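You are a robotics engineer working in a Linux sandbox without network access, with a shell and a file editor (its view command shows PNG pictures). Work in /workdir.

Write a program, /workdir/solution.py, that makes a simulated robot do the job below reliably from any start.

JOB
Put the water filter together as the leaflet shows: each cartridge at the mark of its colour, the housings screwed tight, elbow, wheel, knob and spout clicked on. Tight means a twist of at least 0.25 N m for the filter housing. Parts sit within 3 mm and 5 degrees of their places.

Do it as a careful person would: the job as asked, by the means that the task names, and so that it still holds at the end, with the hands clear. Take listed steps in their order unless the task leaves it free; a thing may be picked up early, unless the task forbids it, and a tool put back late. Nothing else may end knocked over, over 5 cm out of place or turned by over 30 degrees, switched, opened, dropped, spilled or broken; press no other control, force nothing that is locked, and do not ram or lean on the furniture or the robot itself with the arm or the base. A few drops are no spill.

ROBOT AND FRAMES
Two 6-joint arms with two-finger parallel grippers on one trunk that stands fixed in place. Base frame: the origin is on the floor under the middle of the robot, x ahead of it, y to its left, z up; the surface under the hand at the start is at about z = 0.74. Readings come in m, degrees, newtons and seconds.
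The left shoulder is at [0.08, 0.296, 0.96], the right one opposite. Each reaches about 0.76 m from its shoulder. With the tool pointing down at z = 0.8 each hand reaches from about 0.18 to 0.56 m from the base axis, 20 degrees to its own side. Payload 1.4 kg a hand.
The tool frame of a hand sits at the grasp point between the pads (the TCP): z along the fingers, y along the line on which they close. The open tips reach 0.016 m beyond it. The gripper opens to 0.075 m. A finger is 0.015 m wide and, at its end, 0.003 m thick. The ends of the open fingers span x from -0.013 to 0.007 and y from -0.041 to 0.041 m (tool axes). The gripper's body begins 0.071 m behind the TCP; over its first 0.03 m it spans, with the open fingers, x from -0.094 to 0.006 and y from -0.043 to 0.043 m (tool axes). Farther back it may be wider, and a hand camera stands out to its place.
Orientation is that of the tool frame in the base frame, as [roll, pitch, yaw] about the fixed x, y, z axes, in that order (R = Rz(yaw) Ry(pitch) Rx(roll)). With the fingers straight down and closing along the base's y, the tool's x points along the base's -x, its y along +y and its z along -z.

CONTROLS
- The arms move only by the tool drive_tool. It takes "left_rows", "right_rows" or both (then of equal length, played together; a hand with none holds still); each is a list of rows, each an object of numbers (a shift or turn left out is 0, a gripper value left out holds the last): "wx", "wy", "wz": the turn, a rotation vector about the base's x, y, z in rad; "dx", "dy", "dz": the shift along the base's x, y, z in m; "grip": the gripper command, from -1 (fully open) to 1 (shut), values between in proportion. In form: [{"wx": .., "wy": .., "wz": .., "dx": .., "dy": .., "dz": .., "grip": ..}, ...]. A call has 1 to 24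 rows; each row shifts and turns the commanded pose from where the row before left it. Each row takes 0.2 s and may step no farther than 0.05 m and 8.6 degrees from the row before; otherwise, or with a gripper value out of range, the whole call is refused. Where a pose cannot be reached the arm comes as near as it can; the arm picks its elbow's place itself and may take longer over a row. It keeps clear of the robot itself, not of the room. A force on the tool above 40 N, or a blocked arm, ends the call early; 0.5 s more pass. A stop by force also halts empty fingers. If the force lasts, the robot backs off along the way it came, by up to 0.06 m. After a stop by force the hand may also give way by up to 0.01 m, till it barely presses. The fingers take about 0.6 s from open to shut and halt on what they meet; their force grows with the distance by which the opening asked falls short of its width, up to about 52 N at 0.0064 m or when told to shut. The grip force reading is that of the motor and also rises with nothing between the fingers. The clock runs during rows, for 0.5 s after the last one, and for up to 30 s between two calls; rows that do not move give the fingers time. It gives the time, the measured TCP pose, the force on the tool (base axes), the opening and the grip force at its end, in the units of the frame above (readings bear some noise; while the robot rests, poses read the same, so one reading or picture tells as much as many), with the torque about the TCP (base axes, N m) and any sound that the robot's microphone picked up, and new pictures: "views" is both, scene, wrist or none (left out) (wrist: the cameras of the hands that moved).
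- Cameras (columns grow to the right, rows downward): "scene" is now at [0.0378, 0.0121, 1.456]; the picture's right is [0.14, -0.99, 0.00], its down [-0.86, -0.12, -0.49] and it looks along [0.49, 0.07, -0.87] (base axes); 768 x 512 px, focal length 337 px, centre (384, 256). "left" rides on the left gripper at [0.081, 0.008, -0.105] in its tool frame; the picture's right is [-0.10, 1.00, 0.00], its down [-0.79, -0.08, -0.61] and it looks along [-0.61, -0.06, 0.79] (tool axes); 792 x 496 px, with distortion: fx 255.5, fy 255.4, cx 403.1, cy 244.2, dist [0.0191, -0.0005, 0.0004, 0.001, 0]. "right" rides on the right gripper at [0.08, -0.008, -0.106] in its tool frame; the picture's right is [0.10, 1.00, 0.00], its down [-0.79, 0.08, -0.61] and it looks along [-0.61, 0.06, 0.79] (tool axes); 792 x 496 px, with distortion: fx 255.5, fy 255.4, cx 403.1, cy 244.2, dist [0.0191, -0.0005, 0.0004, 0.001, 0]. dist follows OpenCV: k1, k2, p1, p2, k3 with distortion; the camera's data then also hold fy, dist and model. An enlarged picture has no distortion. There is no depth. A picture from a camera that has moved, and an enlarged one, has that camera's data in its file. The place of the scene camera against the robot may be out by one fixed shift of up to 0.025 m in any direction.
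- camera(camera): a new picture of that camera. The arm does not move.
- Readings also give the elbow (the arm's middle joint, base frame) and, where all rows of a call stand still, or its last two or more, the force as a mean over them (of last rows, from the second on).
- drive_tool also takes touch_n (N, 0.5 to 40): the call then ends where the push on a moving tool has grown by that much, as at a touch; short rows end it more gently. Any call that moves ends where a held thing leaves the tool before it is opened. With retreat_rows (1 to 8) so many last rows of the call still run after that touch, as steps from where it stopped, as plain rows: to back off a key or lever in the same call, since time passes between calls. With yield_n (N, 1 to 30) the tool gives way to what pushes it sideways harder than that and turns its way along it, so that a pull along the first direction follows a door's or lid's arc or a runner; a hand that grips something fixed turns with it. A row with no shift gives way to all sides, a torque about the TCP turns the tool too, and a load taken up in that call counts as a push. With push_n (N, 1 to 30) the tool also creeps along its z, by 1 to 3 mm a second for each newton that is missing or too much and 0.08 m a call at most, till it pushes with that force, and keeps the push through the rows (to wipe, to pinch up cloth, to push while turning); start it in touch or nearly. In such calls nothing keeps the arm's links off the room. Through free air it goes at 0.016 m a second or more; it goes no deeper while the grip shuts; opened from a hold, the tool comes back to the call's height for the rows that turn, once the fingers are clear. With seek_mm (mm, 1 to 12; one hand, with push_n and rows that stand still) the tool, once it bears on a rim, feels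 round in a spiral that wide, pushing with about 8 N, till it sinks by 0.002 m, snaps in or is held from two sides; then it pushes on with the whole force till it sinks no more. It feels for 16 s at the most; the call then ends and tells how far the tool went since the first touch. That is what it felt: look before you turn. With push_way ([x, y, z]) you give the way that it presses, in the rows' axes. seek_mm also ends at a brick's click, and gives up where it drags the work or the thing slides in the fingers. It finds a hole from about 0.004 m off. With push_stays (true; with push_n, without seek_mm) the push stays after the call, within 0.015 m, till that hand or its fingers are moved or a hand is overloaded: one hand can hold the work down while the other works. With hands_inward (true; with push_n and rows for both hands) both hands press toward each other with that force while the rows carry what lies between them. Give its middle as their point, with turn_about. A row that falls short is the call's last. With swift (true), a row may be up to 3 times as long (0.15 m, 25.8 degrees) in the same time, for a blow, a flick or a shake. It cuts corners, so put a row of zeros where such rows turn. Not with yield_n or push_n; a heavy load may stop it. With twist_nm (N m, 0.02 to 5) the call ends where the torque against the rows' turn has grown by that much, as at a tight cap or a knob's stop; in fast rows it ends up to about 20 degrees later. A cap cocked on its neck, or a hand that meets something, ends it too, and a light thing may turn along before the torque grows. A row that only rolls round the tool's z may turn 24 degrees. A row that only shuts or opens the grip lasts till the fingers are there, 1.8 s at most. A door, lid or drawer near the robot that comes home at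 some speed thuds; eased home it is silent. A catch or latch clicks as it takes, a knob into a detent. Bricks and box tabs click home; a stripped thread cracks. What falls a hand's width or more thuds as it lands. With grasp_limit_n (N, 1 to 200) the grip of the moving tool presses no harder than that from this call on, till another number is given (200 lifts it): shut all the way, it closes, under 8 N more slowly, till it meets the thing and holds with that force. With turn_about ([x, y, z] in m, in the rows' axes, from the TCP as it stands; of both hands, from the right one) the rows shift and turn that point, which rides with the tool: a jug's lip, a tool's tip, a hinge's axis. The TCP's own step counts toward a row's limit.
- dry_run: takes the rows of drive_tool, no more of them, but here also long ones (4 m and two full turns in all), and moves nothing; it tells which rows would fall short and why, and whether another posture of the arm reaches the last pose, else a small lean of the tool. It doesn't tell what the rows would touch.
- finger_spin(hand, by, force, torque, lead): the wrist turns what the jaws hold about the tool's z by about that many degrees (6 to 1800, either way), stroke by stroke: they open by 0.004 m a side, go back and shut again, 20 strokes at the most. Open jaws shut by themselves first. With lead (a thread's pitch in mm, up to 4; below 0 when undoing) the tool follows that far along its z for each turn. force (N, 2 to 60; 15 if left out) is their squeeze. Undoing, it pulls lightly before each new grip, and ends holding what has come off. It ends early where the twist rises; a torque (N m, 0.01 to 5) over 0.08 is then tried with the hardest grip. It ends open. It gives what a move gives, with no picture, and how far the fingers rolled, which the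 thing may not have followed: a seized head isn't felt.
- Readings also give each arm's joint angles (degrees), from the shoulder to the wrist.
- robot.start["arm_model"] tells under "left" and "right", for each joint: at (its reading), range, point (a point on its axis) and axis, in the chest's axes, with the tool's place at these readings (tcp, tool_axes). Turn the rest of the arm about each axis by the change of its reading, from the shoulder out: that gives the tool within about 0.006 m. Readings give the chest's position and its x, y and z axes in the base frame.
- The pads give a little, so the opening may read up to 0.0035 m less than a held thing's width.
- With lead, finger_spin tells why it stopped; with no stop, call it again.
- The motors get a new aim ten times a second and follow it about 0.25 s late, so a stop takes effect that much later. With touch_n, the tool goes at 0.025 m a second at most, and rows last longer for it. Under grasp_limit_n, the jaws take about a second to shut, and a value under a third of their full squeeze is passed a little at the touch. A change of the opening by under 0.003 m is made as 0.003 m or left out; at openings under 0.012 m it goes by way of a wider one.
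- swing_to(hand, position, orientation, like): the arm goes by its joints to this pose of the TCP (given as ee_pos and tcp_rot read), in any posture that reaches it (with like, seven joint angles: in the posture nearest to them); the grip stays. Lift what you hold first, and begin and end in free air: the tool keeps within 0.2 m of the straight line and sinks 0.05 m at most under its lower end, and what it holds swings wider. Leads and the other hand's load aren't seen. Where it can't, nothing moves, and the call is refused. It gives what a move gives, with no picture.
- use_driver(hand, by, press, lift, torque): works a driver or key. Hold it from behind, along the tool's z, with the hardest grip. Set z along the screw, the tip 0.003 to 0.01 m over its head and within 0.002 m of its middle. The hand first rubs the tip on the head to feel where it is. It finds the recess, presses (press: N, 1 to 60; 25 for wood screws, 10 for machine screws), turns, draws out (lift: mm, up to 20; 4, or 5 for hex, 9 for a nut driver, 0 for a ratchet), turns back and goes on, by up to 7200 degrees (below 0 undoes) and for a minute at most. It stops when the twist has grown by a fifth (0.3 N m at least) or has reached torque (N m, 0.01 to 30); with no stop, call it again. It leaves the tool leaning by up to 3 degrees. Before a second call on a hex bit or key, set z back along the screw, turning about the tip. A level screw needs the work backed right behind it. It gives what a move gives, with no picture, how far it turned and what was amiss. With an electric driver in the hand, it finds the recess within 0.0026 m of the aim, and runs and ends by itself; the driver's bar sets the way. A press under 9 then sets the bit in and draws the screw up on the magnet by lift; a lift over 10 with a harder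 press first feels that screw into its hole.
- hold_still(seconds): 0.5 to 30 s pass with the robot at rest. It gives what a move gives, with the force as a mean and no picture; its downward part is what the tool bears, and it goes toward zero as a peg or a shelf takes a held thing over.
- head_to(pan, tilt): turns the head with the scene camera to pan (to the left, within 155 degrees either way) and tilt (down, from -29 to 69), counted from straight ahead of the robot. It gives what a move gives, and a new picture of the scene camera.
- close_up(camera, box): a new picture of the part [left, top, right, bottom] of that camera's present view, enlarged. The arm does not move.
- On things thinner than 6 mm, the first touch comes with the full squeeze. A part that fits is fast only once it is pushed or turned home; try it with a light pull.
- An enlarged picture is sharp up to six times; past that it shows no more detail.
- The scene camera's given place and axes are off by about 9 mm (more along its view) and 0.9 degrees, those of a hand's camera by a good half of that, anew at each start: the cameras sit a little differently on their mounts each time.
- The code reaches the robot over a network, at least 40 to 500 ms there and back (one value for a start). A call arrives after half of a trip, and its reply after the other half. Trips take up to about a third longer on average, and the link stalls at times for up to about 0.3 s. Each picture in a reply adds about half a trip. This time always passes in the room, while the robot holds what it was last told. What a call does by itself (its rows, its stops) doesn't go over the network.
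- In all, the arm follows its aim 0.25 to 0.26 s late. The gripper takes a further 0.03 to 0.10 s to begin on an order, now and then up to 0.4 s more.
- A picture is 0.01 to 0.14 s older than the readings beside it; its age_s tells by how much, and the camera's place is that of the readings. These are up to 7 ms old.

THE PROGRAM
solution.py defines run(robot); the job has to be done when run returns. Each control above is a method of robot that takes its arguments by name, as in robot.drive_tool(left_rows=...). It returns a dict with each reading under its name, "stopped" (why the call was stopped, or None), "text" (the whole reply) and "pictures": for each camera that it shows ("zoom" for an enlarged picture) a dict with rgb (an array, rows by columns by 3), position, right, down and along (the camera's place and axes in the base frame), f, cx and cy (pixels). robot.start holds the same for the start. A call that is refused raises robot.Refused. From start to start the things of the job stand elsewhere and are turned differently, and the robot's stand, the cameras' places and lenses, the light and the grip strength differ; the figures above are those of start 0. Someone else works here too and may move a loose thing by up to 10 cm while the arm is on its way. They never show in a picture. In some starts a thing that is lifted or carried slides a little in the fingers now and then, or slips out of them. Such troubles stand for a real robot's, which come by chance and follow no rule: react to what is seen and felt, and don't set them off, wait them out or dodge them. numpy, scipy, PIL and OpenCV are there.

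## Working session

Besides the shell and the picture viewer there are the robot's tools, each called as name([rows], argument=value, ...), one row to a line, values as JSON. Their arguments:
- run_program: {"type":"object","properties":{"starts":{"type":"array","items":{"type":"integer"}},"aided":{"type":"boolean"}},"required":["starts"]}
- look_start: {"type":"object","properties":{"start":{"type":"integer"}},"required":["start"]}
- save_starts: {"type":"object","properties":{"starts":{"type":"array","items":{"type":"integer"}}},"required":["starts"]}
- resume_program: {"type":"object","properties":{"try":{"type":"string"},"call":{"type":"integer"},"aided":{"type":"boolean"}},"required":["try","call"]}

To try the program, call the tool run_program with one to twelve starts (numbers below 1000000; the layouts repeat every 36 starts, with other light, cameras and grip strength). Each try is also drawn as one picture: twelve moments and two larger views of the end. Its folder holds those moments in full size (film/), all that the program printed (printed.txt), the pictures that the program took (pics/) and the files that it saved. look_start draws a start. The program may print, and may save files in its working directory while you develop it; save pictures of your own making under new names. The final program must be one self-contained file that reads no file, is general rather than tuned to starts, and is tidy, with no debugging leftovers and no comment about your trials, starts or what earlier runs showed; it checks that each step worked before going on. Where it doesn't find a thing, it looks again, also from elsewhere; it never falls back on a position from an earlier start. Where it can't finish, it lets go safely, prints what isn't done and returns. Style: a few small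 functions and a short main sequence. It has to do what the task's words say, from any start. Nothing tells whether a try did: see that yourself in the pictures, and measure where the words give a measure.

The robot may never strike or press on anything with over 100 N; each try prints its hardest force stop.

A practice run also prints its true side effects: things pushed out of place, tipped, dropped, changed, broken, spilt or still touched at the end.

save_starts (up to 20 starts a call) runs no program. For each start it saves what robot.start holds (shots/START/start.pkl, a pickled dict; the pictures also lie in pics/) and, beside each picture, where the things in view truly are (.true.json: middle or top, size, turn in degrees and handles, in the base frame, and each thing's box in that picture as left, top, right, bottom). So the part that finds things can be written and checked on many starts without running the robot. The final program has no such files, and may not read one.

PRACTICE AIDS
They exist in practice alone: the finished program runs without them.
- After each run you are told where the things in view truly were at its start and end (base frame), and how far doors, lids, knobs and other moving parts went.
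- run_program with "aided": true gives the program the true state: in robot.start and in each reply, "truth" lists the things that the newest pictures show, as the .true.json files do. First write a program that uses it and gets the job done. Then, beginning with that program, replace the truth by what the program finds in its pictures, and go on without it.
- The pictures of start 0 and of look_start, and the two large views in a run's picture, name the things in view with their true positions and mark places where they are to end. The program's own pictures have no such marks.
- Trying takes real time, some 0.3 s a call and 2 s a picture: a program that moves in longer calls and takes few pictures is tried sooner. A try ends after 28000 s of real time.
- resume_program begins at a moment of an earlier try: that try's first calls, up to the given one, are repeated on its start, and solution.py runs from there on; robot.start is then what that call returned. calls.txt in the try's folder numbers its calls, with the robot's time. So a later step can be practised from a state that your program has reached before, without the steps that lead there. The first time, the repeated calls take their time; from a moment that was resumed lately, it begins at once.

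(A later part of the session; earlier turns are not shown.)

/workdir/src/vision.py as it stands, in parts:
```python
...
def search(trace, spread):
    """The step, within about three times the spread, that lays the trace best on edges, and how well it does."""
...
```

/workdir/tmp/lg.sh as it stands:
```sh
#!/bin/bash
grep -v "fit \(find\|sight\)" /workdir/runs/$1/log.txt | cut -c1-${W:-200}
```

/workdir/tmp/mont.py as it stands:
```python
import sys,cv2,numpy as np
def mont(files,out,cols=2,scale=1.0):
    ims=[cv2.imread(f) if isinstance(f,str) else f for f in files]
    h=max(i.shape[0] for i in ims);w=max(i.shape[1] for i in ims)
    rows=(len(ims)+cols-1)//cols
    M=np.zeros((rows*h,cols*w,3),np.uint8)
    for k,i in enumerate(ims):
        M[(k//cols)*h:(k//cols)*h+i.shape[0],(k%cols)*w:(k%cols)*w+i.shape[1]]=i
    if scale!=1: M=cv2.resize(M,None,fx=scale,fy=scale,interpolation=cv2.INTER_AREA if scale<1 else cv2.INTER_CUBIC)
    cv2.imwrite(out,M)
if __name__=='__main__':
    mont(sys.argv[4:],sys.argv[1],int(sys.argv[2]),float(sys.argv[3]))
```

```bash
cd /workdir && W=190 tmp/lg.sh 033_start246 | sed "s/'elbow': ([-0-9., ]*), //" | grep -v "strayed\|   down" | head -120
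```

```text
[3 10s] gone [] [] ['base', 'leaflet', 'seal rest', 'spout block', 'ring', 'ring', 'ring', 'housing', 'housing', 'housing', 'white cartridge', 'black cartridge', 'green cartridge', 'wheel', 
[84 103s] === STEP 12 spout
[100 103s] take spout right h-21 l58 [ 0.  0. 54.]
[104 118s]   fit look spout share 0.62 n 133 at [ 551.36 -151.24  744.  ] step [ 0.79 -2.74  0.76] [ 0.02  0.03 -1.8 ] sd [1.12 0.56 0.46]
[106 120s]   fit look spout share 0.55 n 118 at [ 550.59 -151.34  745.03] step [-0.38  0.01  1.02] [-0.03  0.12  0.3 ] sd [1.02 0.56 0.43]
[109 123s] gripped spout 16.799999999999997 err [-1.05  0.16  0.49]
[112 127s] bring True h-9 l60 [ 0.52 -0.    0.77]
[114 129s]   fit look_at_base base share 0.92 n 113 at [487.83 154.81 740.  ] step [-0.02 -0.03  0.  ] [ 0.    0.   -0.03] sd [0.45 0.23 0.1 ]
[115 129s]   fit look_at_base base share 0.84 n 97 at [487.44 155.41 739.7 ] step [-0.28  0.65 -0.16] [-0.06  0.02  0.04] sd [0.82 0.19 0.39]
[116 129s]   fit look_in_hand spout share 0.69 n 98 at [523.34  -3.69 828.29] step [0.08 0.22 0.36] [-0.32 -0.05 -0.02] sd [0.88 0.17 0.34]
[116 129s]   fit look_in_hand spout share 0.74 n 105 at [518.14  -2.83 829.54] step [ 3.03 -0.25  0.92] [1.12 8.51 0.5 ] sd [1.52 0.26 0.36]
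[125 150s]   fit look_at_base base share 0.93 n 114 at [487.8  154.83 740.  ] step [ 0.26 -0.61  0.  ] [ 0.    0.   -0.04] sd [0.45 0.23 0.1 ]
[126 150s]   fit look_at_base base share 0.00 n 0 at [487.8  154.83 740.  ] step [0. 0. 0.] [0. 0. 0.] sd [1.3 1.3 1.3]
[127 150s] match_turn best 0.0 [(0.86, 14, 0.6, 1.32), (0.75, 16, 0.6, 1.02), (0.9, 29, 0.1, 1.14), (0.76, 71, -0.6, 0.86)] TRUE {'spout': (121.0, 1)}
[128 154s] trued TRUE {'spout': (121.0, 0)}
[138 164s]    coaxed [ 0.71  2.47 19.32] [-1.2 -1.8  5.9]
[139 165s]    relaxed [ 3.09  2.08 21.02] [-3.3 -1.1 -0.1]
[141 166s]   fit look_at_base base share 0.93 n 111 at [487.83 154.86 740.  ] step [0.04 0.04 0.  ] [-0.  0.  0.] sd [0.45 0.23 0.1 ]
[142 166s]   fit look_at_base base share 0.85 n 120 at [487.98 154.25 740.25] step [ 0.11 -0.65  0.1 ] [ 0.05 -0.01 -0.01] sd [0.87 0.2  0.33]
[143 166s]   fit look_in_hand spout share 0.68 n 98 at [517.63  -5.52 812.04] step [0.06 0.2  0.3 ] [ 0.03 -0.05 -0.01] sd [0.8  0.16 0.28]
[143 166s]   fit look_in_hand spout share 0.57 n 107 at [510.96  -4.4  814.74] step [ 4.   -0.44  1.57] [ 1.93 11.18  0.3 ] sd [1.99 0.3  0.57]
[143 166s] lined up off [ 0.2  -3.18 36.94] tilt [-0.91  0.07 -0.13] F [-0.5 -0.1 -2.4] M [-0.01 -0.02  0.  ] w 16.8
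[153 190s]   fit look_at_base base share 0.92 n 112 at [487.79 154.81 740.  ] step [-0.17  0.56  0.  ] [-0.    0.    0.01] sd [0.44 0.23 0.1 ]
[154 190s]   fit look_at_base base share 0.00 n 0 at [487.79 154.81 740.  ] step [ 0. -0.  0.] [-0. -0.  0.] sd [1.3 1.3 1.3]
[155 190s] match_turn best 0.0 [(0.73, 22, -0.6, 0.95), (0.79, 76, 0.1, 0.39), (0.0, 0, 0.0, 1.5), (0.77, 70, -1.0, 0.78)] TRUE {'spout': (121.0, 1)}
[156 194s] trued TRUE {'spout': (121.0, 0)}
[167 205s]    coaxed [ 1.3   2.02 19.66] [-2.  -2.2  5.2]
[168 206s]    relaxed [ 2.18 -0.15 20.88] [-1.3 -1.7 -0.2]
[170 207s]   fit look_at_base base share 0.91 n 112 at [487.82 154.85 740.  ] step [0.05 0.04 0.  ] [-0.  0.  0.] sd [0.45 0.23 0.1 ]
[171 207s]   fit look_at_base base share 0.80 n 118 at [488.03 154.1  740.2 ] step [ 0.09 -0.8   0.11] [ 0.03  0.   -0.04] sd [0.83 0.18 0.33]
[172 207s]   fit look_in_hand spout share 0.65 n 96 at [519.09  -7.75 815.29] step [0.   0.21 0.94] [ 0.14 -0.07 -0.01] sd [0.88 0.18 0.34]
[172 207s]   fit look_in_hand spout share 0.58 n 106 at [512.4   -6.62 816.09] step [ 4.23 -0.49  0.25] [ 2.08 11.49  0.08] sd [1.91 0.3  0.47]
[172 207s] lined up off [ 2.32 -1.74 40.18] tilt [-0.78 -0.07 -0.12] F [-0.4  0.3 -1.6] M [ 0.02 -0.04 -0.02] w 16.8
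[182 230s]   fit look_at_base base share 0.91 n 113 at [487.77 154.8  740.  ] step [-0.15  0.72  0.  ] [-0.    0.    0.04] sd [0.44 0.23 0.1 ]
[183 230s]   fit look_at_base base share 0.00 n 0 at [487.77 154.8  740.  ] step [ 0. -0.  0.] [ 0. -0. -0.] sd [1.3 1.3 1.3]
[184 230s] match_turn best 0.0 [(0.14, 14, -0.1, 1.48), (0.81, 31, 0.3, 1.26), (0.0, 0, 0.0, 1.5), (0.75, 68, -1.0, 0.76)] TRUE {'spout': (121.0, 1)}
[185 233s] trued TRUE {'spout': (121.0, 1)}
[196 244s]    coaxed [ 0.45  2.52 20.27] [-1.2 -1.6  4.4]
[197 245s]    relaxed [ 0.27  3.41 21.82] [ 2.1  1.3 -1. ]
[199 246s]   fit look_at_base base share 0.92 n 112 at [487.84 154.85 740.  ] step [0.08 0.06 0.  ] [-0.  0.  0.] sd [0.45 0.23 0.1 ]
[200 246s]   fit look_at_base base share 0.85 n 120 at [488.03 154.46 740.19] step [ 0.06 -0.42  0.21] [ 0.   -0.03 -0.04] sd [0.82 0.19 0.33]
[201 246s]   fit look_in_hand spout share 0.66 n 96 at [517.03  -4.97 815.41] step [0.12 0.18 0.6 ] [ 0.16 -0.14 -0.01] sd [0.93 0.19 0.47]
[201 246s]   fit look_in_hand spout share 0.64 n 105 at [511.7   -3.94 816.56] step [ 2.51 -0.27  0.87] [ 1.73  8.01 -0.03] sd [1.32 0.23 0.37]
[201 246s] lined up off [-0.09 -3.71 40.2 ] tilt [-1.36  0.12 -0.25] F [ 0.1  0.4 -2. ] M [ 0.01 -0.02  0.  ] w 16.8
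[211 262s]   fit look_at_base base share 0.91 n 112 at [487.8  154.81 740.  ] step [-0.15  0.37  0.  ] [-0.    0.    0.03] sd [0.45 0.23 0.1 ]
[212 262s]   fit look_at_base base share 0.00 n 0 at [487.8  154.81 740.  ] step [0. 0. 0.] [-0.  0. -0.] sd [1.3 1.3 1.3]
[213 262s] match_turn best 0.0 [(0.0, 0, 0.0, 1.5), (0.74, 23, 0.7, 1.24), (0.68, 22, 0.5, 1.29), (0.77, 69, -1.0, 0.73)] TRUE {'spout': (121.0, 1)}
[214 265s] trued TRUE {'spout': (122.0, 1)}
[225 276s]    coaxed [ 2.76  2.06 19.91] [ 0.7 -1.6  4.2]
[226 277s]    relaxed [ 3.91  0.64 21.02] [-2.3 -1.1 -0.4]
[228 278s]   fit look_at_base base share 0.92 n 112 at [487.84 154.85 740.  ] step [0.06 0.05 0.  ] [-0.    0.    0.01] sd [0.45 0.23 0.1 ]
[229 278s]   fit look_at_base base share 0.81 n 121 at [487.88 154.72 740.16] step [ 0.01 -0.15  0.09] [ 0.02 -0.01 -0.01] sd [0.81 0.17 0.32]
[230 278s]   fit look_in_hand spout share 0.70 n 99 at [518.15  -6.93 812.59] step [0.02 0.2  0.25] [ 0.25 -0.03 -0.02] sd [0.8  0.17 0.3 ]
[230 278s]   fit look_in_hand spout share 0.62 n 108 at [511.42  -5.83 814.36] step [ 2.94 -0.29  0.7 ] [ 1.98 10.18  0.29] sd [1.44 0.24 0.37]
[230 278s] lined up off [ 2.13 -2.59 37.5 ] tilt [-1.54 -0.17  0.2 ] F [ 0.7 -0.5 -1. ] M [ 0.04 -0.02  0.02] w 16.8
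[238 298s]   fit look_at_base base share 0.92 n 112 at [487.85 154.84 740.  ] step [-0.01  0.12  0.  ] [-0.    0.    0.01] sd [0.45 0.23 0.1 ]
[239 298s]   fit look_at_base base share 0.00 n 0 at [487.85 154.84 740.  ] step [0. 0. 0.] [-0.  0. -0.] sd [1.3 1.3 1.3]
[240 298s] match_turn best -2.0 [(0.21, 14, -4.8, 1.11), (0.0, 0, -2.0, 1.5), (0.84, 32, -1.6, 1.17), (0.87, 67, -1.7, 0.74)] TRUE {'spout': (122.0, 1)}
[241 301s] trued TRUE {'spout': (121.0, 1)}
[252 312s]    coaxed [ 0.3   2.05 19.78] [0.6 0.  3.2]
[253 313s]    relaxed [ 2.02  0.34 20.6 ] [-3.1 -2.7 -0.9]
[255 314s]   fit look_at_base base share 0.91 n 113 at [487.83 154.85 740.  ] step [-0.02  0.01  0.  ] [0. 0. 0.] sd [0.45 0.23 0.1 ]
[256 314s]   fit look_at_base base share 0.85 n 118 at [488.19 154.08 740.34] step [ 0.21 -0.84  0.19] [ 0.06 -0.04 -0.05] sd [0.8  0.18 0.34]
[257 314s]   fit look_in_hand spout share 0.67 n 97 at [517.68  -6.03 816.14] step [0.03 0.15 0.33] [ 0.24 -0.17 -0.05] sd [0.87 0.18 0.38]
[257 314s]   fit look_in_hand spout share 0.55 n 104 at [509.    -4.62 820.25] step [ 5.53 -0.65  1.75] [ 2.74 14.98  0.7 ] sd [1.7  0.27 0.45]
[257 314s] lined up off [ 0.51 -3.2  40.95] tilt [-2.02 -0.02 -0.13] F [-2.7 -2.3 -1.4] M [ 0.05 -0.03  0.02] w 16.8
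[267 339s]   fit look_at_base base share 0.91 n 115 at [487.78 154.79 740.01] step [-0.27  0.74  0.  ] [0.   0.   0.05] sd [0.45 0.22 0.1 ]
[268 339s]   fit look_at_base base share 0.00 n 0 at [487.78 154.79 740.01] step [0. 0. 0.] [ 0. -0. -0.] sd [1.3 1.3 1.3]
[269 339s] match_turn best 0.0 [(0.59, 27, 1.7, 1.0), (0.97, 30, -0.0, 1.23), (0.83, 98, 0.3, 0.34), (0.81, 68, -0.9, 0.81)] TRUE {'spout': (121.0, 2)}
[270 343s] trued TRUE {'spout': (122.0, 1)}
[281 354s]    coaxed [ 1.6   1.4  20.07] [1.2 1.  3.2]
[282 355s]    relaxed [ 2.54  1.17 20.83] [ 1.1  1.2 -0.1]
[284 357s]   fit look_at_base base share 0.92 n 111 at [487.84 154.86 740.  ] step [0.05 0.08 0.  ] [-0.  0.  0.] sd [0.45 0.23 0.1 ]
[285 357s]   fit look_at_base base share 0.79 n 117 at [487.74 154.7  740.16] step [-0.08 -0.16  0.15] [-0.    0.02  0.  ] sd [0.83 0.18 0.33]
[286 357s]   fit look_in_hand spout share 0.68 n 96 at [519.6  -6.5 815.5] step [0.05 0.16 0.83] [ 0.2  -0.12 -0.01] sd [0.87 0.18 0.33]
[286 357s]   fit look_in_hand spout share 0.66 n 107 at [514.93  -5.61 816.31] step [ 2.11 -0.21  1.06] [ 1.52  6.97 -0.02] sd [1.68 0.27 0.44]
[286 357s] lined up off [ 1.75 -1.07 40.34] tilt [-0.32 -0.15 -0.13] F [-0.5 -0.7 -1.1] M [0.02 0.02 0.01] w 16.8
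[296 380s]   fit look_at_base base share 0.92 n 111 at [487.84 154.85 740.  ] step [0.1  0.15 0.  ] [-0.  0. -0.] sd [0.45 0.23 0.1 ]
[297 380s]   fit look_at_base base share 0.00 n 0 at [487.84 154.85 740.  ] step [0. 0. 0.] [ 0.  0. -0.] sd [1.3 1.3 1.3]
[298 380s] match_turn best 0.0 [(0.58, 19, 0.5, 0.98), (0.88, 24, 0.3, 1.3), (0.96, 25, -0.1, 1.09), (0.78, 68, -1.1, 0.76)] TRUE {'spout': (122.0, 0)}
[299 384s] trued TRUE {'spout': (122.0, 1)}
[310 395s]    coaxed [ 1.81  2.92 20.07] [-0.8 -1.6  4.1]
[311 396s]    relaxed [ 2.77  3.95 21.94] [-1.4 -1.5 -2.4]
[313 397s]   fit look_at_base base share 0.92 n 112 at [487.84 154.86 740.  ] step [-0.  0.  0.] [-0.  0. -0.] sd [0.45 0.23 0.1 ]
[314 397s]   fit look_at_base base share 0.83 n 121 at [488.53 153.64 740.54] step [ 0.42 -1.31  0.37] [ 0.08 -0.09 -0.08] sd [0.83 0.19 0.34]
[315 397s]   fit look_in_hand spout share 0.63 n 98 at [517.9   -6.76 814.  ] step [0.1  0.19 0.25] [0.3  0.01 0.  ] sd [0.84 0.18 0.34]
[315 397s]   fit look_in_hand spout share 0.64 n 109 at [510.51  -5.57 815.75] step [ 3.26 -0.34  0.46] [ 2.17 11.19  0.27] sd [1.76 0.27 0.44]
[315 397s] lined up off [ 0.77 -3.18 38.64] tilt [-1.66  0.06  0.03] F [-1.1  0.5 -1. ] M [ 0.01 -0.01 -0.01] w 16.8
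[325 422s]   fit look_at_base base share 0.91 n 114 at [487.79 154.79 740.  ] step [-0.52  1.19  0.  ] [0.   0.   0.08] sd [0.45 0.22 0.1 ]
[326 422s]   fit look_at_base base share 0.00 n 0 at [487.79 154.79 740.  ] step [0. 0. 0.] [ 0. -0. -0.] sd [1.3 1.3 1.3]
[327 422s] match_turn best 0.0 [(1.0, 13, -0.6, 1.06), (0.94, 34, 0.1, 1.23), (0.97, 40, 0.3, 1.18), (0.78, 69, -1.0, 0.75)] TRUE {'spout': (122.0, 2)}
[328 425s] trued TRUE {'spout': (122.0, 1)}
[339 436s]    coaxed [ 1.45  2.12 19.74] [2.  0.5 3.6]
[340 438s]    relaxed [ 2.21  1.36 21.09] [ 0.  -0.1 -0.7]
[342 439s]   fit look_at_base base share 0.92 n 112 at [487.84 154.86 740.  ] step [0.05 0.07 0.  ] [-0.  0. -0.] sd [0.45 0.23 0.1 ]
[343 439s]   fit look_at_base base share 0.85 n 117 at [487.88 153.29 739.57] step [-0.04 -1.61 -0.51] [ 0.03 -0.01 -0.03] sd [0.83 0.19 0.34]
[344 439s]   fit look_in_hand spout share 0.65 n 98 at [518.85  -8.3  814.56] step [0.04 0.19 0.25] [ 0.19 -0.07 -0.01] sd [0.81 0.17 0.31]
[344 439s]   fit look_in_hand spout share 0.61 n 107 at [513.15  -7.28 816.47] step [ 3.27 -0.39  1.08] [ 1.87  9.37 -0.08] sd [1.65 0.27 0.46]
[344 439s] lined up off [ 2.07 -1.85 40.07] tilt [-1.   -0.23 -0.09] F [ 2.2  2.6 -2.4] M [ 0.08 -0.03 -0.03] w 16.8
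[344 439s] SETBACK Setback('the spout does not go on') ['persist', 'mount', 'plug', 'insert']
[364 442s] bring True h-9 l60 [ 0.52 -0.01  0.77]
[366 445s]   fit look_at_base base share 0.91 n 114 at [487.8 154.8 740. ] step [-0.02  1.53  0.  ] [0.   0.   0.02] sd [0.45 0.22 0.1 ]
[367 445s]   fit look_at_base base share 0.84 n 97 at [487.31 155.   739.34] step [-0.36  0.25 -0.51] [-0.07  0.04  0.03] sd [0.79 0.18 0.39]
[368 445s]   fit look_in_hand spout share 0.73 n 97 at [522.08  -3.24 830.12] step [-0.01  0.22  0.55] [ 0.3  -0.1  -0.01] sd [0.9  0.17 0.4 ]
[368 445s]   fit look_in_hand spout share 0.69 n 108 at [515.86  -2.45 831.18] step [2.53 0.04 0.81] [1.34 9.13 0.22] sd [1.33 0.23 0.32]
[378 466s]   fit look_at_base base share 0.93 n 113 at [487.82 154.85 740.  ] step [ 0.41 -0.17  0.  ] [ 0.    0.   -0.03] sd [0.45 0.23 0.1 ]
[379 466s]   fit look_at_base base share 0.00 n 0 at [487.82 154.85 740.  ] step [0. 0. 0.] [0. 0. 0.] sd [1.3 1.3 1.3]
[380 466s] match_turn best -2.0 [(0.6, 42, -1.7, 0.87), (0.58, 19, -1.7, 1.35), (0.97, 35, -1.4, 1.01), (0.79, 68, -1.8, 0.81)] TRUE {'spout': (122.0, 1)}
[381 470s] trued TRUE {'spout': (122.0, 2)}
[391 480s]    coaxed [ 2.85  3.54 19.79] [-0.6 -1.7  5.3]
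[392 482s]    relaxed [ 4.52  2.57 20.94] [-0.5 -1.  -0.5]
[394 483s]   fit look_at_base base share 0.92 n 114 at [487.84 154.85 740.01] step [0.04 0.   0.  ] [0.   0.   0.01] sd [0.45 0.22 0.1 ]
[395 483s]   fit look_at_base base share 0.83 n 121 at [488.3  153.38 740.52] step [ 0.27 -1.55  0.32] [ 0.08 -0.04 -0.06] sd [0.81 0.19 0.34]
[396 483s]   fit look_in_hand spout share 0.72 n 97 at [518.64  -7.12 813.65] step [0.08 0.16 0.33] [ 0.22 -0.03  0.01] sd [0.89 0.18 0.47]
[396 483s]   fit look_in_hand spout share 0.65 n 110 at [504.62  -4.74 817.83] step [ 2.38 -0.1   0.94] [ 3.16 17.54  0.43] sd [1.37 0.24 0.35]
[396 483s] lined up off [ 0.89 -2.33 38.33] tilt [-2.36 -0.11 -0.04] F [-0.3  0.  -1.2] M [ 0.02 -0.05 -0.03] w 16.8
[405 502s]   fit look_at_base base share 0.91 n 115 at [487.8  154.78 740.01] step [-0.33  1.44  0.  ] [0.   0.   0.06] sd [0.44 0.22 0.1 ]
[406 502s]   fit look_at_base base share 0.00 n 0 at [487.8  154.78 740.01] step [-0.  0. -0.] [-0. -0. -0.] sd [1.3 1.3 1.3]
[407 502s] match_turn best 0.0 [(0.7, 30, 0.5, 1.11), (0.53, 30, 0.5, 0.83), (0.9, 41, -0.1, 1.1), (0.8, 69, -1.0, 0.77)] TRUE {'spout': (122.0, 2)}
[408 506s] trued TRUE {'spout': (122.0, 1)}
```

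```bash
cd /workdir && grep "   down\|coaxed\|SETB" runs/033_start246/log.txt | awk '/coaxed/{print prev2; print prev; print} /SETB/{print} {prev2=prev; prev=$0}' | cut -c1-120 | head -70; python tmp/mont.py tmp/m.png 3 0.8 runs/033_start246/f0142*.jpg runs/033_start246/f0143*.jpg runs/033_start246/f0345*.jpg runs/033_start246/f0346*.jpg runs/033_start246/f0347*.jpg  runs/033_start246/f0106*.jpg
```

```text
[136 160s]    down 16 [ 1.31  1.5  20.72] [0.8 0.1 0.6]
[137 161s]    down 13 [ 2.43  2.95 21.01] [0.8 1.3 1.8]
[138 164s]    coaxed [ 0.71  2.47 19.32] [-1.2 -1.8  5.9]
[165 201s]    down 13 [ 1.61  0.48 20.76] [-0.5  0.1  1.2]
[166 201s]    down 10 [ 2.77  1.26 20.47] [-3.1 -1.2  0.8]
[167 205s]    coaxed [ 1.3   2.02 19.66] [-2.  -2.2  5.2]
[194 240s]    down 16 [ 0.74  1.16 21.28] [0.6 0.3 0.1]
[195 240s]    down 13 [ 2.27  2.02 21.65] [1.6 1.8 0.8]
[196 244s]    coaxed [ 0.45  2.52 20.27] [-1.2 -1.6  4.4]
[223 272s]    down 14 [ 1.76  0.86 21.02] [0.8 1.  1. ]
[224 273s]    down 11 [ 3.41  1.83 20.67] [-0.5 -0.1  1.7]
[225 276s]    coaxed [ 2.76  2.06 19.91] [ 0.7 -1.6  4.2]
[250 308s]    down 14 [-0.08  0.65 20.5 ] [ 0.4 -0.4  1.3]
[251 309s]    down 11 [ 1.87  1.36 20.58] [-1.7 -0.9  2.1]
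[252 312s]    coaxed [ 0.3   2.05 19.78] [0.6 0.  3.2]
[279 350s]    down 14 [ 1.05  0.62 20.68] [-0.4 -0.6  1.9]
[280 351s]    down 11 [ 2.39  1.68 20.75] [ 0.1 -1.2  1.3]
[281 354s]    coaxed [ 1.6   1.4  20.07] [1.2 1.  3.2]
[308 391s]    down 15 [ 2.08  1.1  21.28] [0.1 0.4 1.1]
[309 392s]    down 12 [ 2.74  2.28 21.12] [ 0.6 -0.5 -0.2]
[310 395s]    coaxed [ 1.81  2.92 20.07] [-0.8 -1.6  4.1]
[337 432s]    down 14 [ 0.69  0.52 21.04] [0.  0.4 1.1]
[338 433s]    down 11 [ 2.91  1.61 20.64] [-0.9 -1.   0.6]
[339 436s]    coaxed [ 1.45  2.12 19.74] [2.  0.5 3.6]
[344 439s] SETBACK Setback('the spout does not go on') ['persist', 'mount', 'plug', 'insert']
[389 476s]    down 13 [ 2.36  1.32 20.84] [-0.3  0.   1.3]
[390 477s]    down 10 [ 3.46  3.13 20.75] [-0.4  0.8  2.3]
[391 480s]    coaxed [ 2.85  3.54 19.79] [-0.6 -1.7  5.3]
[416 512s]    down 14 [ 1.1   0.4  20.87] [-2.1 -1.5  0.9]
[417 512s]    down 11 [ 2.46  1.06 20.72] [-0.5 -1.3  1.6]
[418 516s]    coaxed [ 1.14  1.68 20.07] [-0.7 -0.1  3.8]
[444 549s]    down 17 [ 2.38  2.34 20.85] [-1.5 -1.5  0.7]
[445 549s]    down 14 [ 3.23  3.16 20.89] [0.3 0.8 0.8]
[446 553s]    coaxed [ 3.13  3.21 19.73] [-1.1 -0.1  5.1]
[472 587s]    down 12 [ 2.8   1.1  20.72] [-0.6 -0.9  0.2]
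[473 588s]    down 9 [ 4.15  1.7  20.5 ] [-1.4 -0.9  1.3]
[474 591s]    coaxed [ 3.42  1.53 19.8 ] [0.5 0.3 4.1]
[500 621s]    down 15 [ 2.01  1.21 20.65] [0.3 0.  0.6]
[501 622s]    down 12 [ 2.27  2.59 20.37] [-2.  -1.7  1.2]
[502 625s]    coaxed [ 2.2   1.64 19.31] [-3.2 -1.8  5.2]
[530 659s]    down 12 [ 1.94  3.02 20.33] [-4.  -3.1  2.2]
[531 660s]    down 9 [ 4.2   3.47 20.61] [-0.2 -0.1  1.8]
[532 663s]    coaxed [ 2.85  4.4  19.67] [-1.1 -2.9  4.4]
[559 698s]    down 14 [ 1.42  2.13 20.46] [-2.1 -1.6  1.6]
[560 699s]    down 11 [ 3.47  2.17 20.47] [0.7 0.3 2.8]
[561 702s]    coaxed [ 1.54  3.91 19.69] [-0.2 -1.   3.7]
[588 737s]    down 15 [ 3.07  2.42 21.15] [ 0.6 -0.3  0.6]
[589 738s]    down 12 [ 5.    3.58 21.14] [0.2 0.1 1.1]
[590 741s]    coaxed [ 4.55  3.99 20.42] [-0.3  0.4  7.1]
[595 744s] SETBACK Setback('the spout does not go on') ['persist', 'mount', 'plug', 'insert']
[600 747s] SETBACK Setback('there is nowhere to take the spout') ['persist', 'stand_back', 'back_off', 'bring']
[643 788s]    down 17 [ 0.59  1.23 21.33] [-0.6 -0.5  2. ]
[644 789s]    down 14 [ 2.21  3.05 21.28] [-0.5  0.6  1.2]
[645 792s]    coaxed [ 1.5   3.65 20.44] [-0.6 -0.6  6.1]
[670 825s]    down 15 [ 1.48  0.62 20.98] [0.7 0.8 0.5]
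[671 826s]    down 12 [ 2.66  0.79 20.63] [-2.1 -1.4  2.6]
[672 829s]    coaxed [ 0.72  1.54 19.91] [-0.2 -1.5  2.6]
[699 858s]    down 13 [ 2.2   2.75 21.42] [2.8 2.3 0.1]
[700 858s]    down 10 [ 3.28  2.05 20.8 ] [ 0.8 -0.6  1. ]
[701 862s]    coaxed [ 2.34  1.18 20.09] [1.4 1.8 4.1]
[728 898s]    down 16 [ 3.13  0.93 21.53] [0.9 1.1 1. ]
[729 899s]    down 13 [ 3.97  2.13 21.1 ] [ 0.1 -0.8  1.2]
[730 902s]    coaxed [ 3.54  2.21 20.39] [ 0.2 -0.9  3.8]
[757 936s]    down 13 [ 2.45  0.77 20.53] [-1.4 -0.4  2.8]
[758 937s]    down 10 [ 4.17  1.77 20.75] [-0.2 -0.6  1.9]
[759 940s]    coaxed [ 3.54  2.18 19.95] [-0.8 -0.6  3.6]
[786 975s]    down 13 [ 1.36  1.78 20.88] [-1.7 -1.7  1.5]
[787 975s]    down 10 [ 3.43  1.63 20.85] [-2.6 -2.6  1.6]
[788 979s]    coaxed [ 1.5   1.05 19.89] [-0.4 -0.1  5.1]
[816 1018s]    down 12 [ 1.49  1.67 20.78] [-0.8 -1.   1.7][ WARN:0@0.015] global loadsave.cpp:275 findDecoder imread_('runs/033_start246/f0347*.jpg'): can't open/read file: check file path/integrity
Traceback (most recent call last):
  File "/workdir/tmp/mont.py", line 12, in <module>
    mont(sys.argv[4:],sys.argv[1],int(sys.argv[2]),float(sys.argv[3]))
    ~~~~^^^^^^^^^^^^^^^^^^^^^^^^^^^^^^^^^^^^^^^^^^^^^^^^^^^^^^^^^^^^^^
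  File "/workdir/tmp/mont.py", line 4, in mont
    h=max(i.shape[0] for i in ims);w=max(i.shape[1] for i in ims)
  File "/workdir/tmp/mont.py", line 4, in <genexpr>
    h=max(i.shape[0] for i in ims);w=max(i.shape[1] for i in ims)
          ^^^^^^^
AttributeError: 'NoneType' object has no attribute 'shape'
```

View /workdir/tmp/m.png

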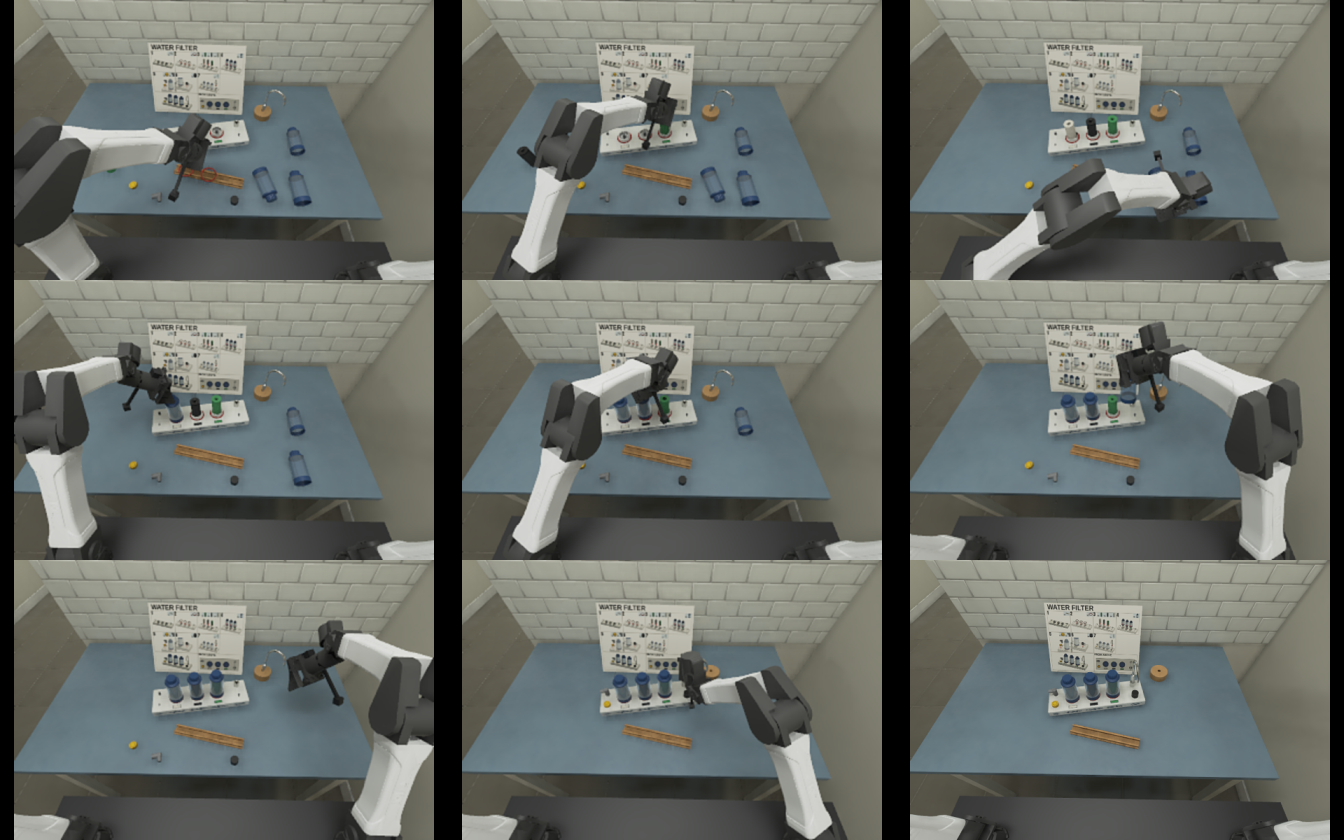

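```bash
cd /workdir && ls runs/033_start246/f034* ; python tmp/mont.py tmp/m.png 2 0.95 runs/033_start246/f0142*.jpg runs/033_start246/f0143*.jpg runs/033_start246/f034[4-6]_whole*.jpg  runs/033_start246/f0106*.jpg; python - <<'EOF'
import pickle
L=pickle.load(open('/workdir/runs/033_start246/log.pkl','rb'))
for i in (126,142):
    t=L[i][2].get('truth'); print(i,L[i][0],t if t is None else [x for x in (t['things'] if isinstance(t,dict) else t) if 'spout' in x['name'] or 'base' in x['name']])
EOF
```

```text
runs/033_start246/f0342_look_at_base_base.jpg
runs/033_start246/f0343_look_at_base_base.jpg
runs/033_start246/f0344_look_in_hand_spout.jpg
runs/033_start246/f0344_whole_left.jpg
runs/033_start246/f0345_whole_right.jpg
runs/033_start246/f0346_whole_scene.jpg
126 close_up [{'name': 'filter base', 'centre': [0.495, 0.142, 0.769], 'size': [0.4, 0.12, 0.059], 'yaw': -90.0, 'tilt': 0, 'foot_top_z': [0.74, 0.799]}, {'name': 'swan neck spout', 'centre': [0.544, -0.049, 0.914], 'size': [0.018, 0.093, 0.17], 'yaw': 31.0, 'tilt': 1, 'foot_top_z': [0.829, 0.999]}, {'name': 'spout block', 'centre': [0.549, -0.163, 0.757], 'size': [0.08, 0.08, 0.034], 'yaw': -70.0, 'tilt': 0, 'foot_top_z': [0.74, 0.774]}]
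142 close_up [{'name': 'filter base', 'centre': [0.495, 0.142, 0.769], 'size': [0.4, 0.12, 0.059], 'yaw': -90.0, 'tilt': 0, 'foot_top_z': [0.74, 0.799]}, {'name': 'swan neck spout', 'centre': [0.54, -0.05, 0.898], 'size': [0.018, 0.093, 0.17], 'yaw': 31.0, 'tilt': 1, 'foot_top_z': [0.812, 0.983]}, {'name': 'spout block', 'centre': [0.549, -0.163, 0.757], 'size': [0.08, 0.08, 0.034], 'yaw': -70.0, 'tilt': 0, 'foot_top_z': [0.74, 0.774]}]
```

View /workdir/tmp/m.png

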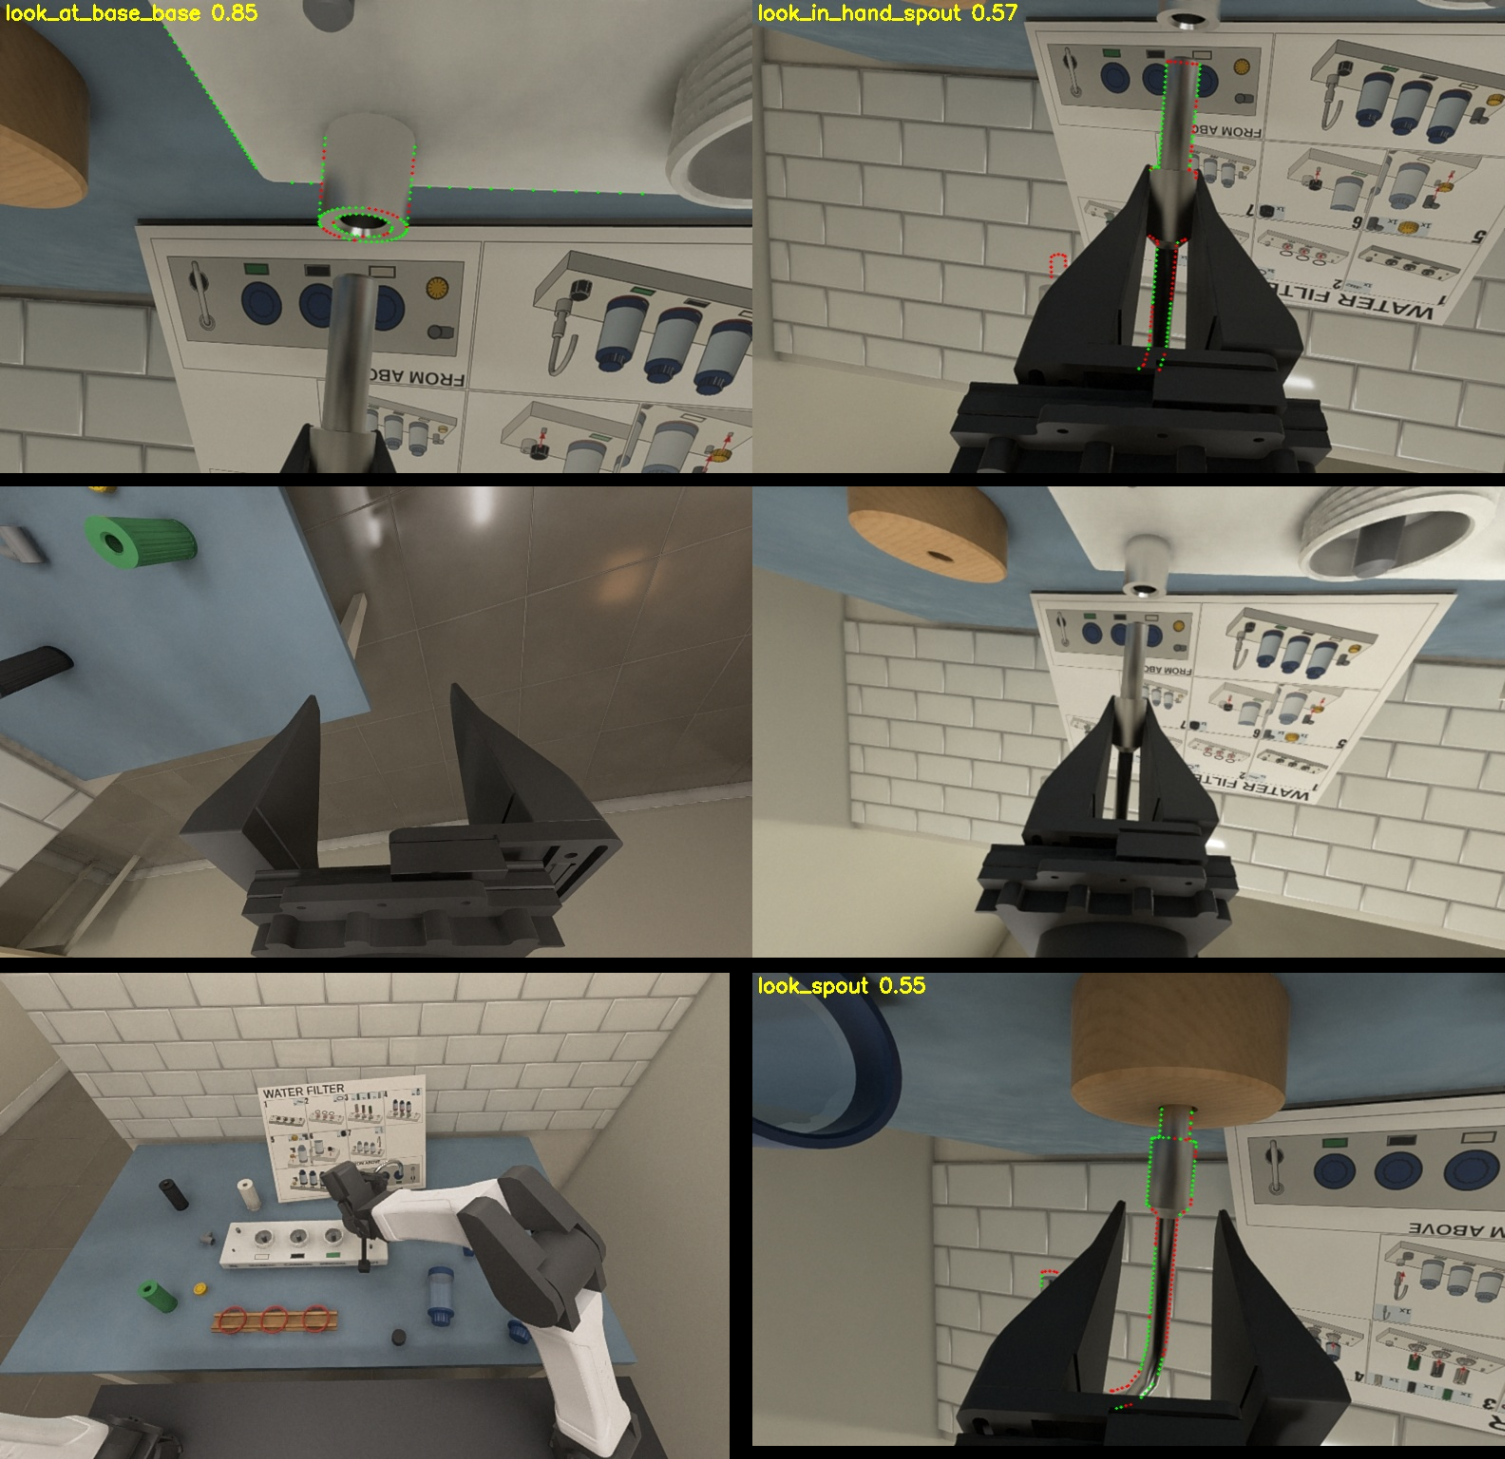

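```bash
cd /workdir && grep "   down\|coaxed\|SETB" runs/033_start246/log.txt | head -80 | cut -c1-100; grep "   down\|coaxed\|SETB" runs/033_start245/log.txt | head -50 | cut -c1-100
```

```text
[129 155s]    down 37 [-0.05  0.52 38.55] [ 0.3 -0.5 -0.4]
[130 155s]    down 34 [ 0.39  0.04 35.53] [ 0.  -0.2  0.6]
[131 156s]    down 31 [-0.3  -0.08 33.05] [-0.4  0.1 -0.4]
[132 157s]    down 28 [ 0.02  0.08 29.95] [ 0.1 -0.5 -0.1]
[133 158s]    down 25 [ 0.46 -1.21 26.98] [0.3 1.4 2.2]
[134 158s]    down 22 [-0.62  0.03 23.02] [-0.9 -0.5  0.5]
[135 159s]    down 19 [ 0.16  0.59 20.95] [-0.1 -0.4 -0.6]
[136 160s]    down 16 [ 1.31  1.5  20.72] [0.8 0.1 0.6]
[137 161s]    down 13 [ 2.43  2.95 21.01] [0.8 1.3 1.8]
[138 164s]    coaxed [ 0.71  2.47 19.32] [-1.2 -1.8  5.9]
[157 194s]    down 37 [-0.12  1.36 38.7 ] [-1.3 -0.8 -0.6]
[158 195s]    down 34 [ 0.87  0.82 37.98] [ 1.1  1.  -0.7]
[159 196s]    down 31 [-0.21  0.95 34.97] [ 0.5 -0.2 -0.4]
[160 196s]    down 28 [-0.38  0.06 31.19] [-1.1 -0.9 -0.1]
[161 197s]    down 25 [ 0.54 -0.23 28.41] [-0.3 -0.9  0.8]
[162 198s]    down 22 [ 0.94 -0.06 25.82] [ 2.   1.7 -0.3]
[163 199s]    down 19 [-0.57  2.23 22.78] [-1.2 -0.1  1.8]
[164 200s]    down 16 [ 0.16 -0.49 20.8 ] [-0.1  0.7  0. ]
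[165 201s]    down 13 [ 1.61  0.48 20.76] [-0.5  0.1  1.2]
[166 201s]    down 10 [ 2.77  1.26 20.47] [-3.1 -1.2  0.8]
[167 205s]    coaxed [ 1.3   2.02 19.66] [-2.  -2.2  5.2]
[186 233s]    down 40 [ 0.5  -1.46 41.49] [-1.1 -0.5 -1. ]
[187 234s]    down 37 [ 1.13 -1.28 38.66] [ 3.   2.4 -1.6]
[188 235s]    down 34 [-0.31  1.41 36.84] [0.8 0.7 0.6]
[189 236s]    down 31 [ 0.42  0.73 33.75] [-0.4  0.1  0.8]
[190 236s]    down 28 [ 0.26 -0.52 30.38] [ 1.9  1.8 -1.2]
[191 237s]    down 25 [-0.64  0.41 27.69] [-0.2 -1.   0.7]
[192 238s]    down 22 [ 1.   -1.04 24.62] [-0.4  0.5  2.2]
[193 239s]    down 19 [-0.92  0.59 21.4 ] [-1.5 -1.8  1.3]
[194 240s]    down 16 [ 0.74  1.16 21.28] [0.6 0.3 0.1]
[195 240s]    down 13 [ 2.27  2.02 21.65] [1.6 1.8 0.8]
[196 244s]    coaxed [ 0.45  2.52 20.27] [-1.2 -1.6  4.4]
[215 266s]    down 38 [-0.44  0.53 40.05] [-1.  -1.9  0.1]
[216 266s]    down 35 [ 0.44  0.21 38.77] [ 1.7  2.6 -0.6]
[217 267s]    down 32 [ 0.64  0.77 35.99] [0.4 0.7 0.4]
[218 268s]    down 29 [-0.33  0.29 32.89] [ 0.2  0.1 -0.2]
[219 269s]    down 26 [-0.41  0.51 29.39] [0.4 0.5 0.6]
[220 270s]    down 23 [ 0.22 -0.33 26.31] [-0.7 -0.1 -0.2]
[221 270s]    down 20 [-0.05 -0.37 22.49] [-0.6  0.1  0. ]
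[222 271s]    down 17 [ 1.23 -0.25 21.14] [-0.8 -0.7 -0.2]
[223 272s]    down 14 [ 1.76  0.86 21.02] [0.8 1.  1. ]
[224 273s]    down 11 [ 3.41  1.83 20.67] [-0.5 -0.1  1.7]
[225 276s]    coaxed [ 2.76  2.06 19.91] [ 0.7 -1.6  4.2]
[242 302s]    down 38 [ 0.85 -0.08 40.51] [ 0.5 -1.  -0.8]
[243 303s]    down 35 [ 0.24  0.46 39.22] [ 0.1 -1.   0. ]
[244 304s]    down 32 [ 0.57  0.03 36.93] [-0.5  0.7  0.5]
[245 304s]    down 29 [-1.51  0.15 33.03] [1.1 1.1 0.9]
[246 305s]    down 26 [-0.18 -1.04 30.25] [-0.1  0.2 -0.8]
[247 306s]    down 23 [ 0.41  0.03 27.26] [-0.8 -0.3  0.6]
[248 307s]    down 20 [ 0.43  0.41 24.55] [0.3 0.  0.5]
[249 307s]    down 17 [-0.72 -0.83 20.85] [-0.3 -0.8  0.8]
[250 308s]    down 14 [-0.08  0.65 20.5 ] [ 0.4 -0.4  1.3]
[251 309s]    down 11 [ 1.87  1.36 20.58] [-1.7 -0.9  2.1]
[252 312s]    coaxed [ 0.3   2.05 19.78] [0.6 0.  3.2]
[271 344s]    down 38 [ 1.2   0.37 40.56] [ 0.6 -0.1 -0.6]
[272 345s]    down 35 [ 0.02  0.71 38.35] [-0.8  0.  -0.4]
[273 346s]    down 32 [-0.19  0.97 35.17] [0.5 1.1 0.4]
[274 346s]    down 29 [-0.46  0.19 33.  ] [0.3 0.9 0.6]
[275 347s]    down 26 [ 0.85 -0.36 29.74] [-0.4  0.5  1.4]
[276 348s]    down 23 [-1.05  0.22 26.63] [ 2.6  1.9 -0.9]
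[277 349s]    down 20 [-0.2  -0.42 22.4 ] [-1.  -0.5 -0.2]
[278 350s]    down 17 [ 0.88 -0.21 21.15] [0.6 0.2 0. ]
[279 350s]    down 14 [ 1.05  0.62 20.68] [-0.4 -0.6  1.9]
[280 351s]    down 11 [ 2.39  1.68 20.75] [ 0.1 -1.2  1.3]
[281 354s]    coaxed [ 1.6   1.4  20.07] [1.2 1.  3.2]
[300 385s]    down 39 [ 0.45  0.11 41.02] [-0.5 -0.7 -0.8]
[301 386s]    down 36 [ 0.06 -0.32 38.74] [-0.1  0.2  0.2]
[302 386s]    down 33 [-0.41 -0.54 36.15] [ 0.7  0.3 -0.3]
[303 387s]    down 30 [-0.66 -0.77 31.81] [0.1 0.2 0. ]
[304 388s]    down 27 [ 0.06 -0.31 27.9 ] [-0.4 -0.4 -0.3]
[305 389s]    down 24 [ 0.24  0.91 25.52] [-0.1  0.1  0.3]
[306 389s]    down 21 [ 1.22  1.08 24.26] [ 0.3  1.5 -0.4]
[307 390s]    down 18 [ 0.84  0.45 21.49] [0.  1.1 0.6]
[308 391s]    down 15 [ 2.08  1.1  21.28] [0.1 0.4 1.1]
[309 392s]    down 12 [ 2.74  2.28 21.12] [ 0.6 -0.5 -0.2]
[310 395s]    coaxed [ 1.81  2.92 20.07] [-0.8 -1.6  4.1]
[329 426s]    down 38 [ 2.02  1.58 41.45] [ 0.6  1.3 -0.7]
[330 427s]    down 35 [-0.24 -0.   37.78] [1.3 0.  0.1]
[331 428s]    down 32 [ 0.65  0.81 35.08] [ 0.2  0.6 -0.1]
[332 428s]    down 29 [ 0.48  0.32 32.02] [ 1.4  0.3 -0.4]
[178 223s]    down 36 [ 0.67  0.77 38.6 ] [-0.1  0.2 -0.2]
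[179 224s]    down 33 [-0.01  0.06 35.63] [1.5 2.7 0.4]
[180 225s]    down 30 [ 0.52 -0.23 32.53] [ 0.3 -0.1  0.1]
[181 226s]    down 27 [ 0.63 -0.38 29.44] [-1.  -2.1  0.9]
[182 226s]    down 24 [-0.09  0.01 26.95] [ 0.1 -0.2  0.2]
[183 227s]    down 21 [ 0.56 -1.05 23.07] [-2.5 -3.5 -0.2]
[184 228s]    down 18 [-0.56  0.8  20.56] [ 0.6 -0.9 -0.1]
[185 229s]    down 15 [ 0.27  1.75 19.66] [-3.7 -5.4  1.6]
[186 230s]    down 12 [ 1.46  2.93 20.19] [1.1 0.3 1.4]
[187 233s]    coaxed [ 0.04  3.33 19.01] [ 0.  -0.4  4. ]
[206 262s]    down 38 [-0.34  1.9  40.72] [-1.7 -3.  -0.5]
[207 263s]    down 35 [ 0.25  0.32 38.36] [ 3.6  4.5 -0.3]
[208 264s]    down 32 [ 0.03  0.21 34.98] [ 1.2  1.2 -0.5]
[209 265s]    down 29 [-0.41 -0.57 32.39] [-0.7  0.5  0.5]
[210 266s]    down 26 [ 0.17  0.17 30.09] [ 0.7  0.4 -0.6]
[211 266s]    down 23 [ 0.58 -0.   26.  ] [ 2.1  3.3 -0.3]
[212 267s]    down 20 [-0.71 -0.48 23.02] [ 0.7  1.4 -0.7]
[213 268s]    down 17 [-0.3  -0.22 20.42] [ 0.  -0.1 -0.3]
[214 269s]    down 14 [ 0.18  1.7  20.52] [2.7 2.6 1. ]
[215 270s]    down 11 [ 1.52  2.25 20.03] [-1.6 -0.3  0.8]
[216 273s]    coaxed [ 0.46  1.86 18.33] [-1.2 -1.9  3.4]
[234 305s]    down 35 [ 1.3  -0.54 37.23] [ 2.7  5.4 -0.8]
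[235 306s]    down 32 [ 0.42  0.17 35.42] [-0.2 -0.5  0.7]
[236 307s]    down 29 [-0.48 -0.18 32.74] [ 0.8  1.8 -1.1]
[237 308s]    down 26 [ 0.39  1.42 32.25] [0.7 0.3 1.4]
[238 309s]    down 23 [-0.16 -0.4  27.5 ] [-0.1 -0.2  0.1]
[239 309s]    down 20 [ 0.19  0.03 27.1 ] [-0.6 -0.1  1.2]
[240 310s]    down 17 [ 0.6  -0.84 23.03] [-4.1 -4.  -0.6]
[241 311s]    down 14 [-0.29  0.42 20.81] [ 1.3 -0.3 -0.6]
[242 312s]    down 11 [ 0.25  1.29 20.13] [-0.3  0.7  0.3]
[243 313s]    down 8 [ 1.69  2.24 18.53] [ 0.  -1.2  0.2]
[244 314s]    down 5 [ 2.78  2.11 17.54] [0.7 0.  0.8]
[245 317s]    coaxed [0.96 0.68 5.35] [ 1.2 -0.5 -0.7]
[247 322s]    coaxed [ 0.87  1.08 -1.48] [1.5 1.9 2.4]
```

```bash
cd /workdir && cat > tmp/t86.py <<'EOF'
import re,glob,sys
for f in sorted(glob.glob('/workdir/runs/03[0-3]_*/log.txt')):
    kind=None;seq=[];out=[]
    for l in open(f):
        m=re.search(r'=== STEP \d+ (.*)',l)
        if m: kind=m.group(1)
        m=re.search(r'(down -?\d+|coaxed|relaxed) \[\s*(\S+)\s+(\S+)\s+([-\d.]+)\s*\]',l)
        if m:
            seq.append((m.group(1)[:4],)+tuple(float(x) for x in m.groups()[1:]))
        elif seq and '!!' not in l:
            if kind and kind.split()[-1] in sys.argv[1:]:
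                d=[s for s in seq if s[0]=='down'];c=[s for s in seq if s[0]=='rela']
                if len(d)>1 and d[0][3]>(24 if kind in('spout','elbow') else 0): out.append('%.0f>%s'%(d[-1][3],'%.0f'%c[-1][3] if c else '-'))
            seq=[]
    if out: print(f.split('/')[3],' '.join(out))
EOF
python tmp/t86.py spout | cut -c1-200
```

```text
030_start216 20>21 0>-
030_start217 20>3
030_start218 1>-
030_start219 0>-
030_start220 22>22 20>2
030_start221 1>-
030_start222 11>1
030_start223 20>3
030_start224 2>-
030_start225 -5>- 5>4
031_start257 0>-
031_start266 1>-
031_start269 1>-
031_start273 1>-
031_start275 2>-
031_start279 19>2
031_start284 1>- 3>5
032_start226 16>-1
032_start227 1>-
032_start228 20>2
032_start229 0>-
032_start231 19>15 20>16 20>18 19>18 1>-
032_start232 1>-
032_start236 2>-
032_start237 20>22 20>20 21>21 20>21 20>21 20>21 20>22 20>21 21>21 21>21 20>20 20>21 20>22 20>21 20>21 20>21 20>21 20>21 20>21 21>20 20>21 20>22 19>21 20>22 21>21 21>21 22>17 22>22 21>22 21>22 -0>-
033_start231 1>-
033_start237 1>-
033_start238 18>2
033_start239 21>2
033_start240 -1>-
033_start242 1>-
033_start244 21>3
033_start245 20>22 20>20 18>1
033_start246 21>21 20>21 22>22 21>21 21>21 21>21 21>22 21>21 21>21 21>21 21>22 20>22 20>21 21>21 20>22 21>21 21>21 21>21 21>22 21>22 21>21 21>21 21>21 21>21 21>21 20>21 20>21 21>21 21>22 21>22 21>21 2
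033_start248 21>2
033_start249 18>0
033_start251 2>3
```

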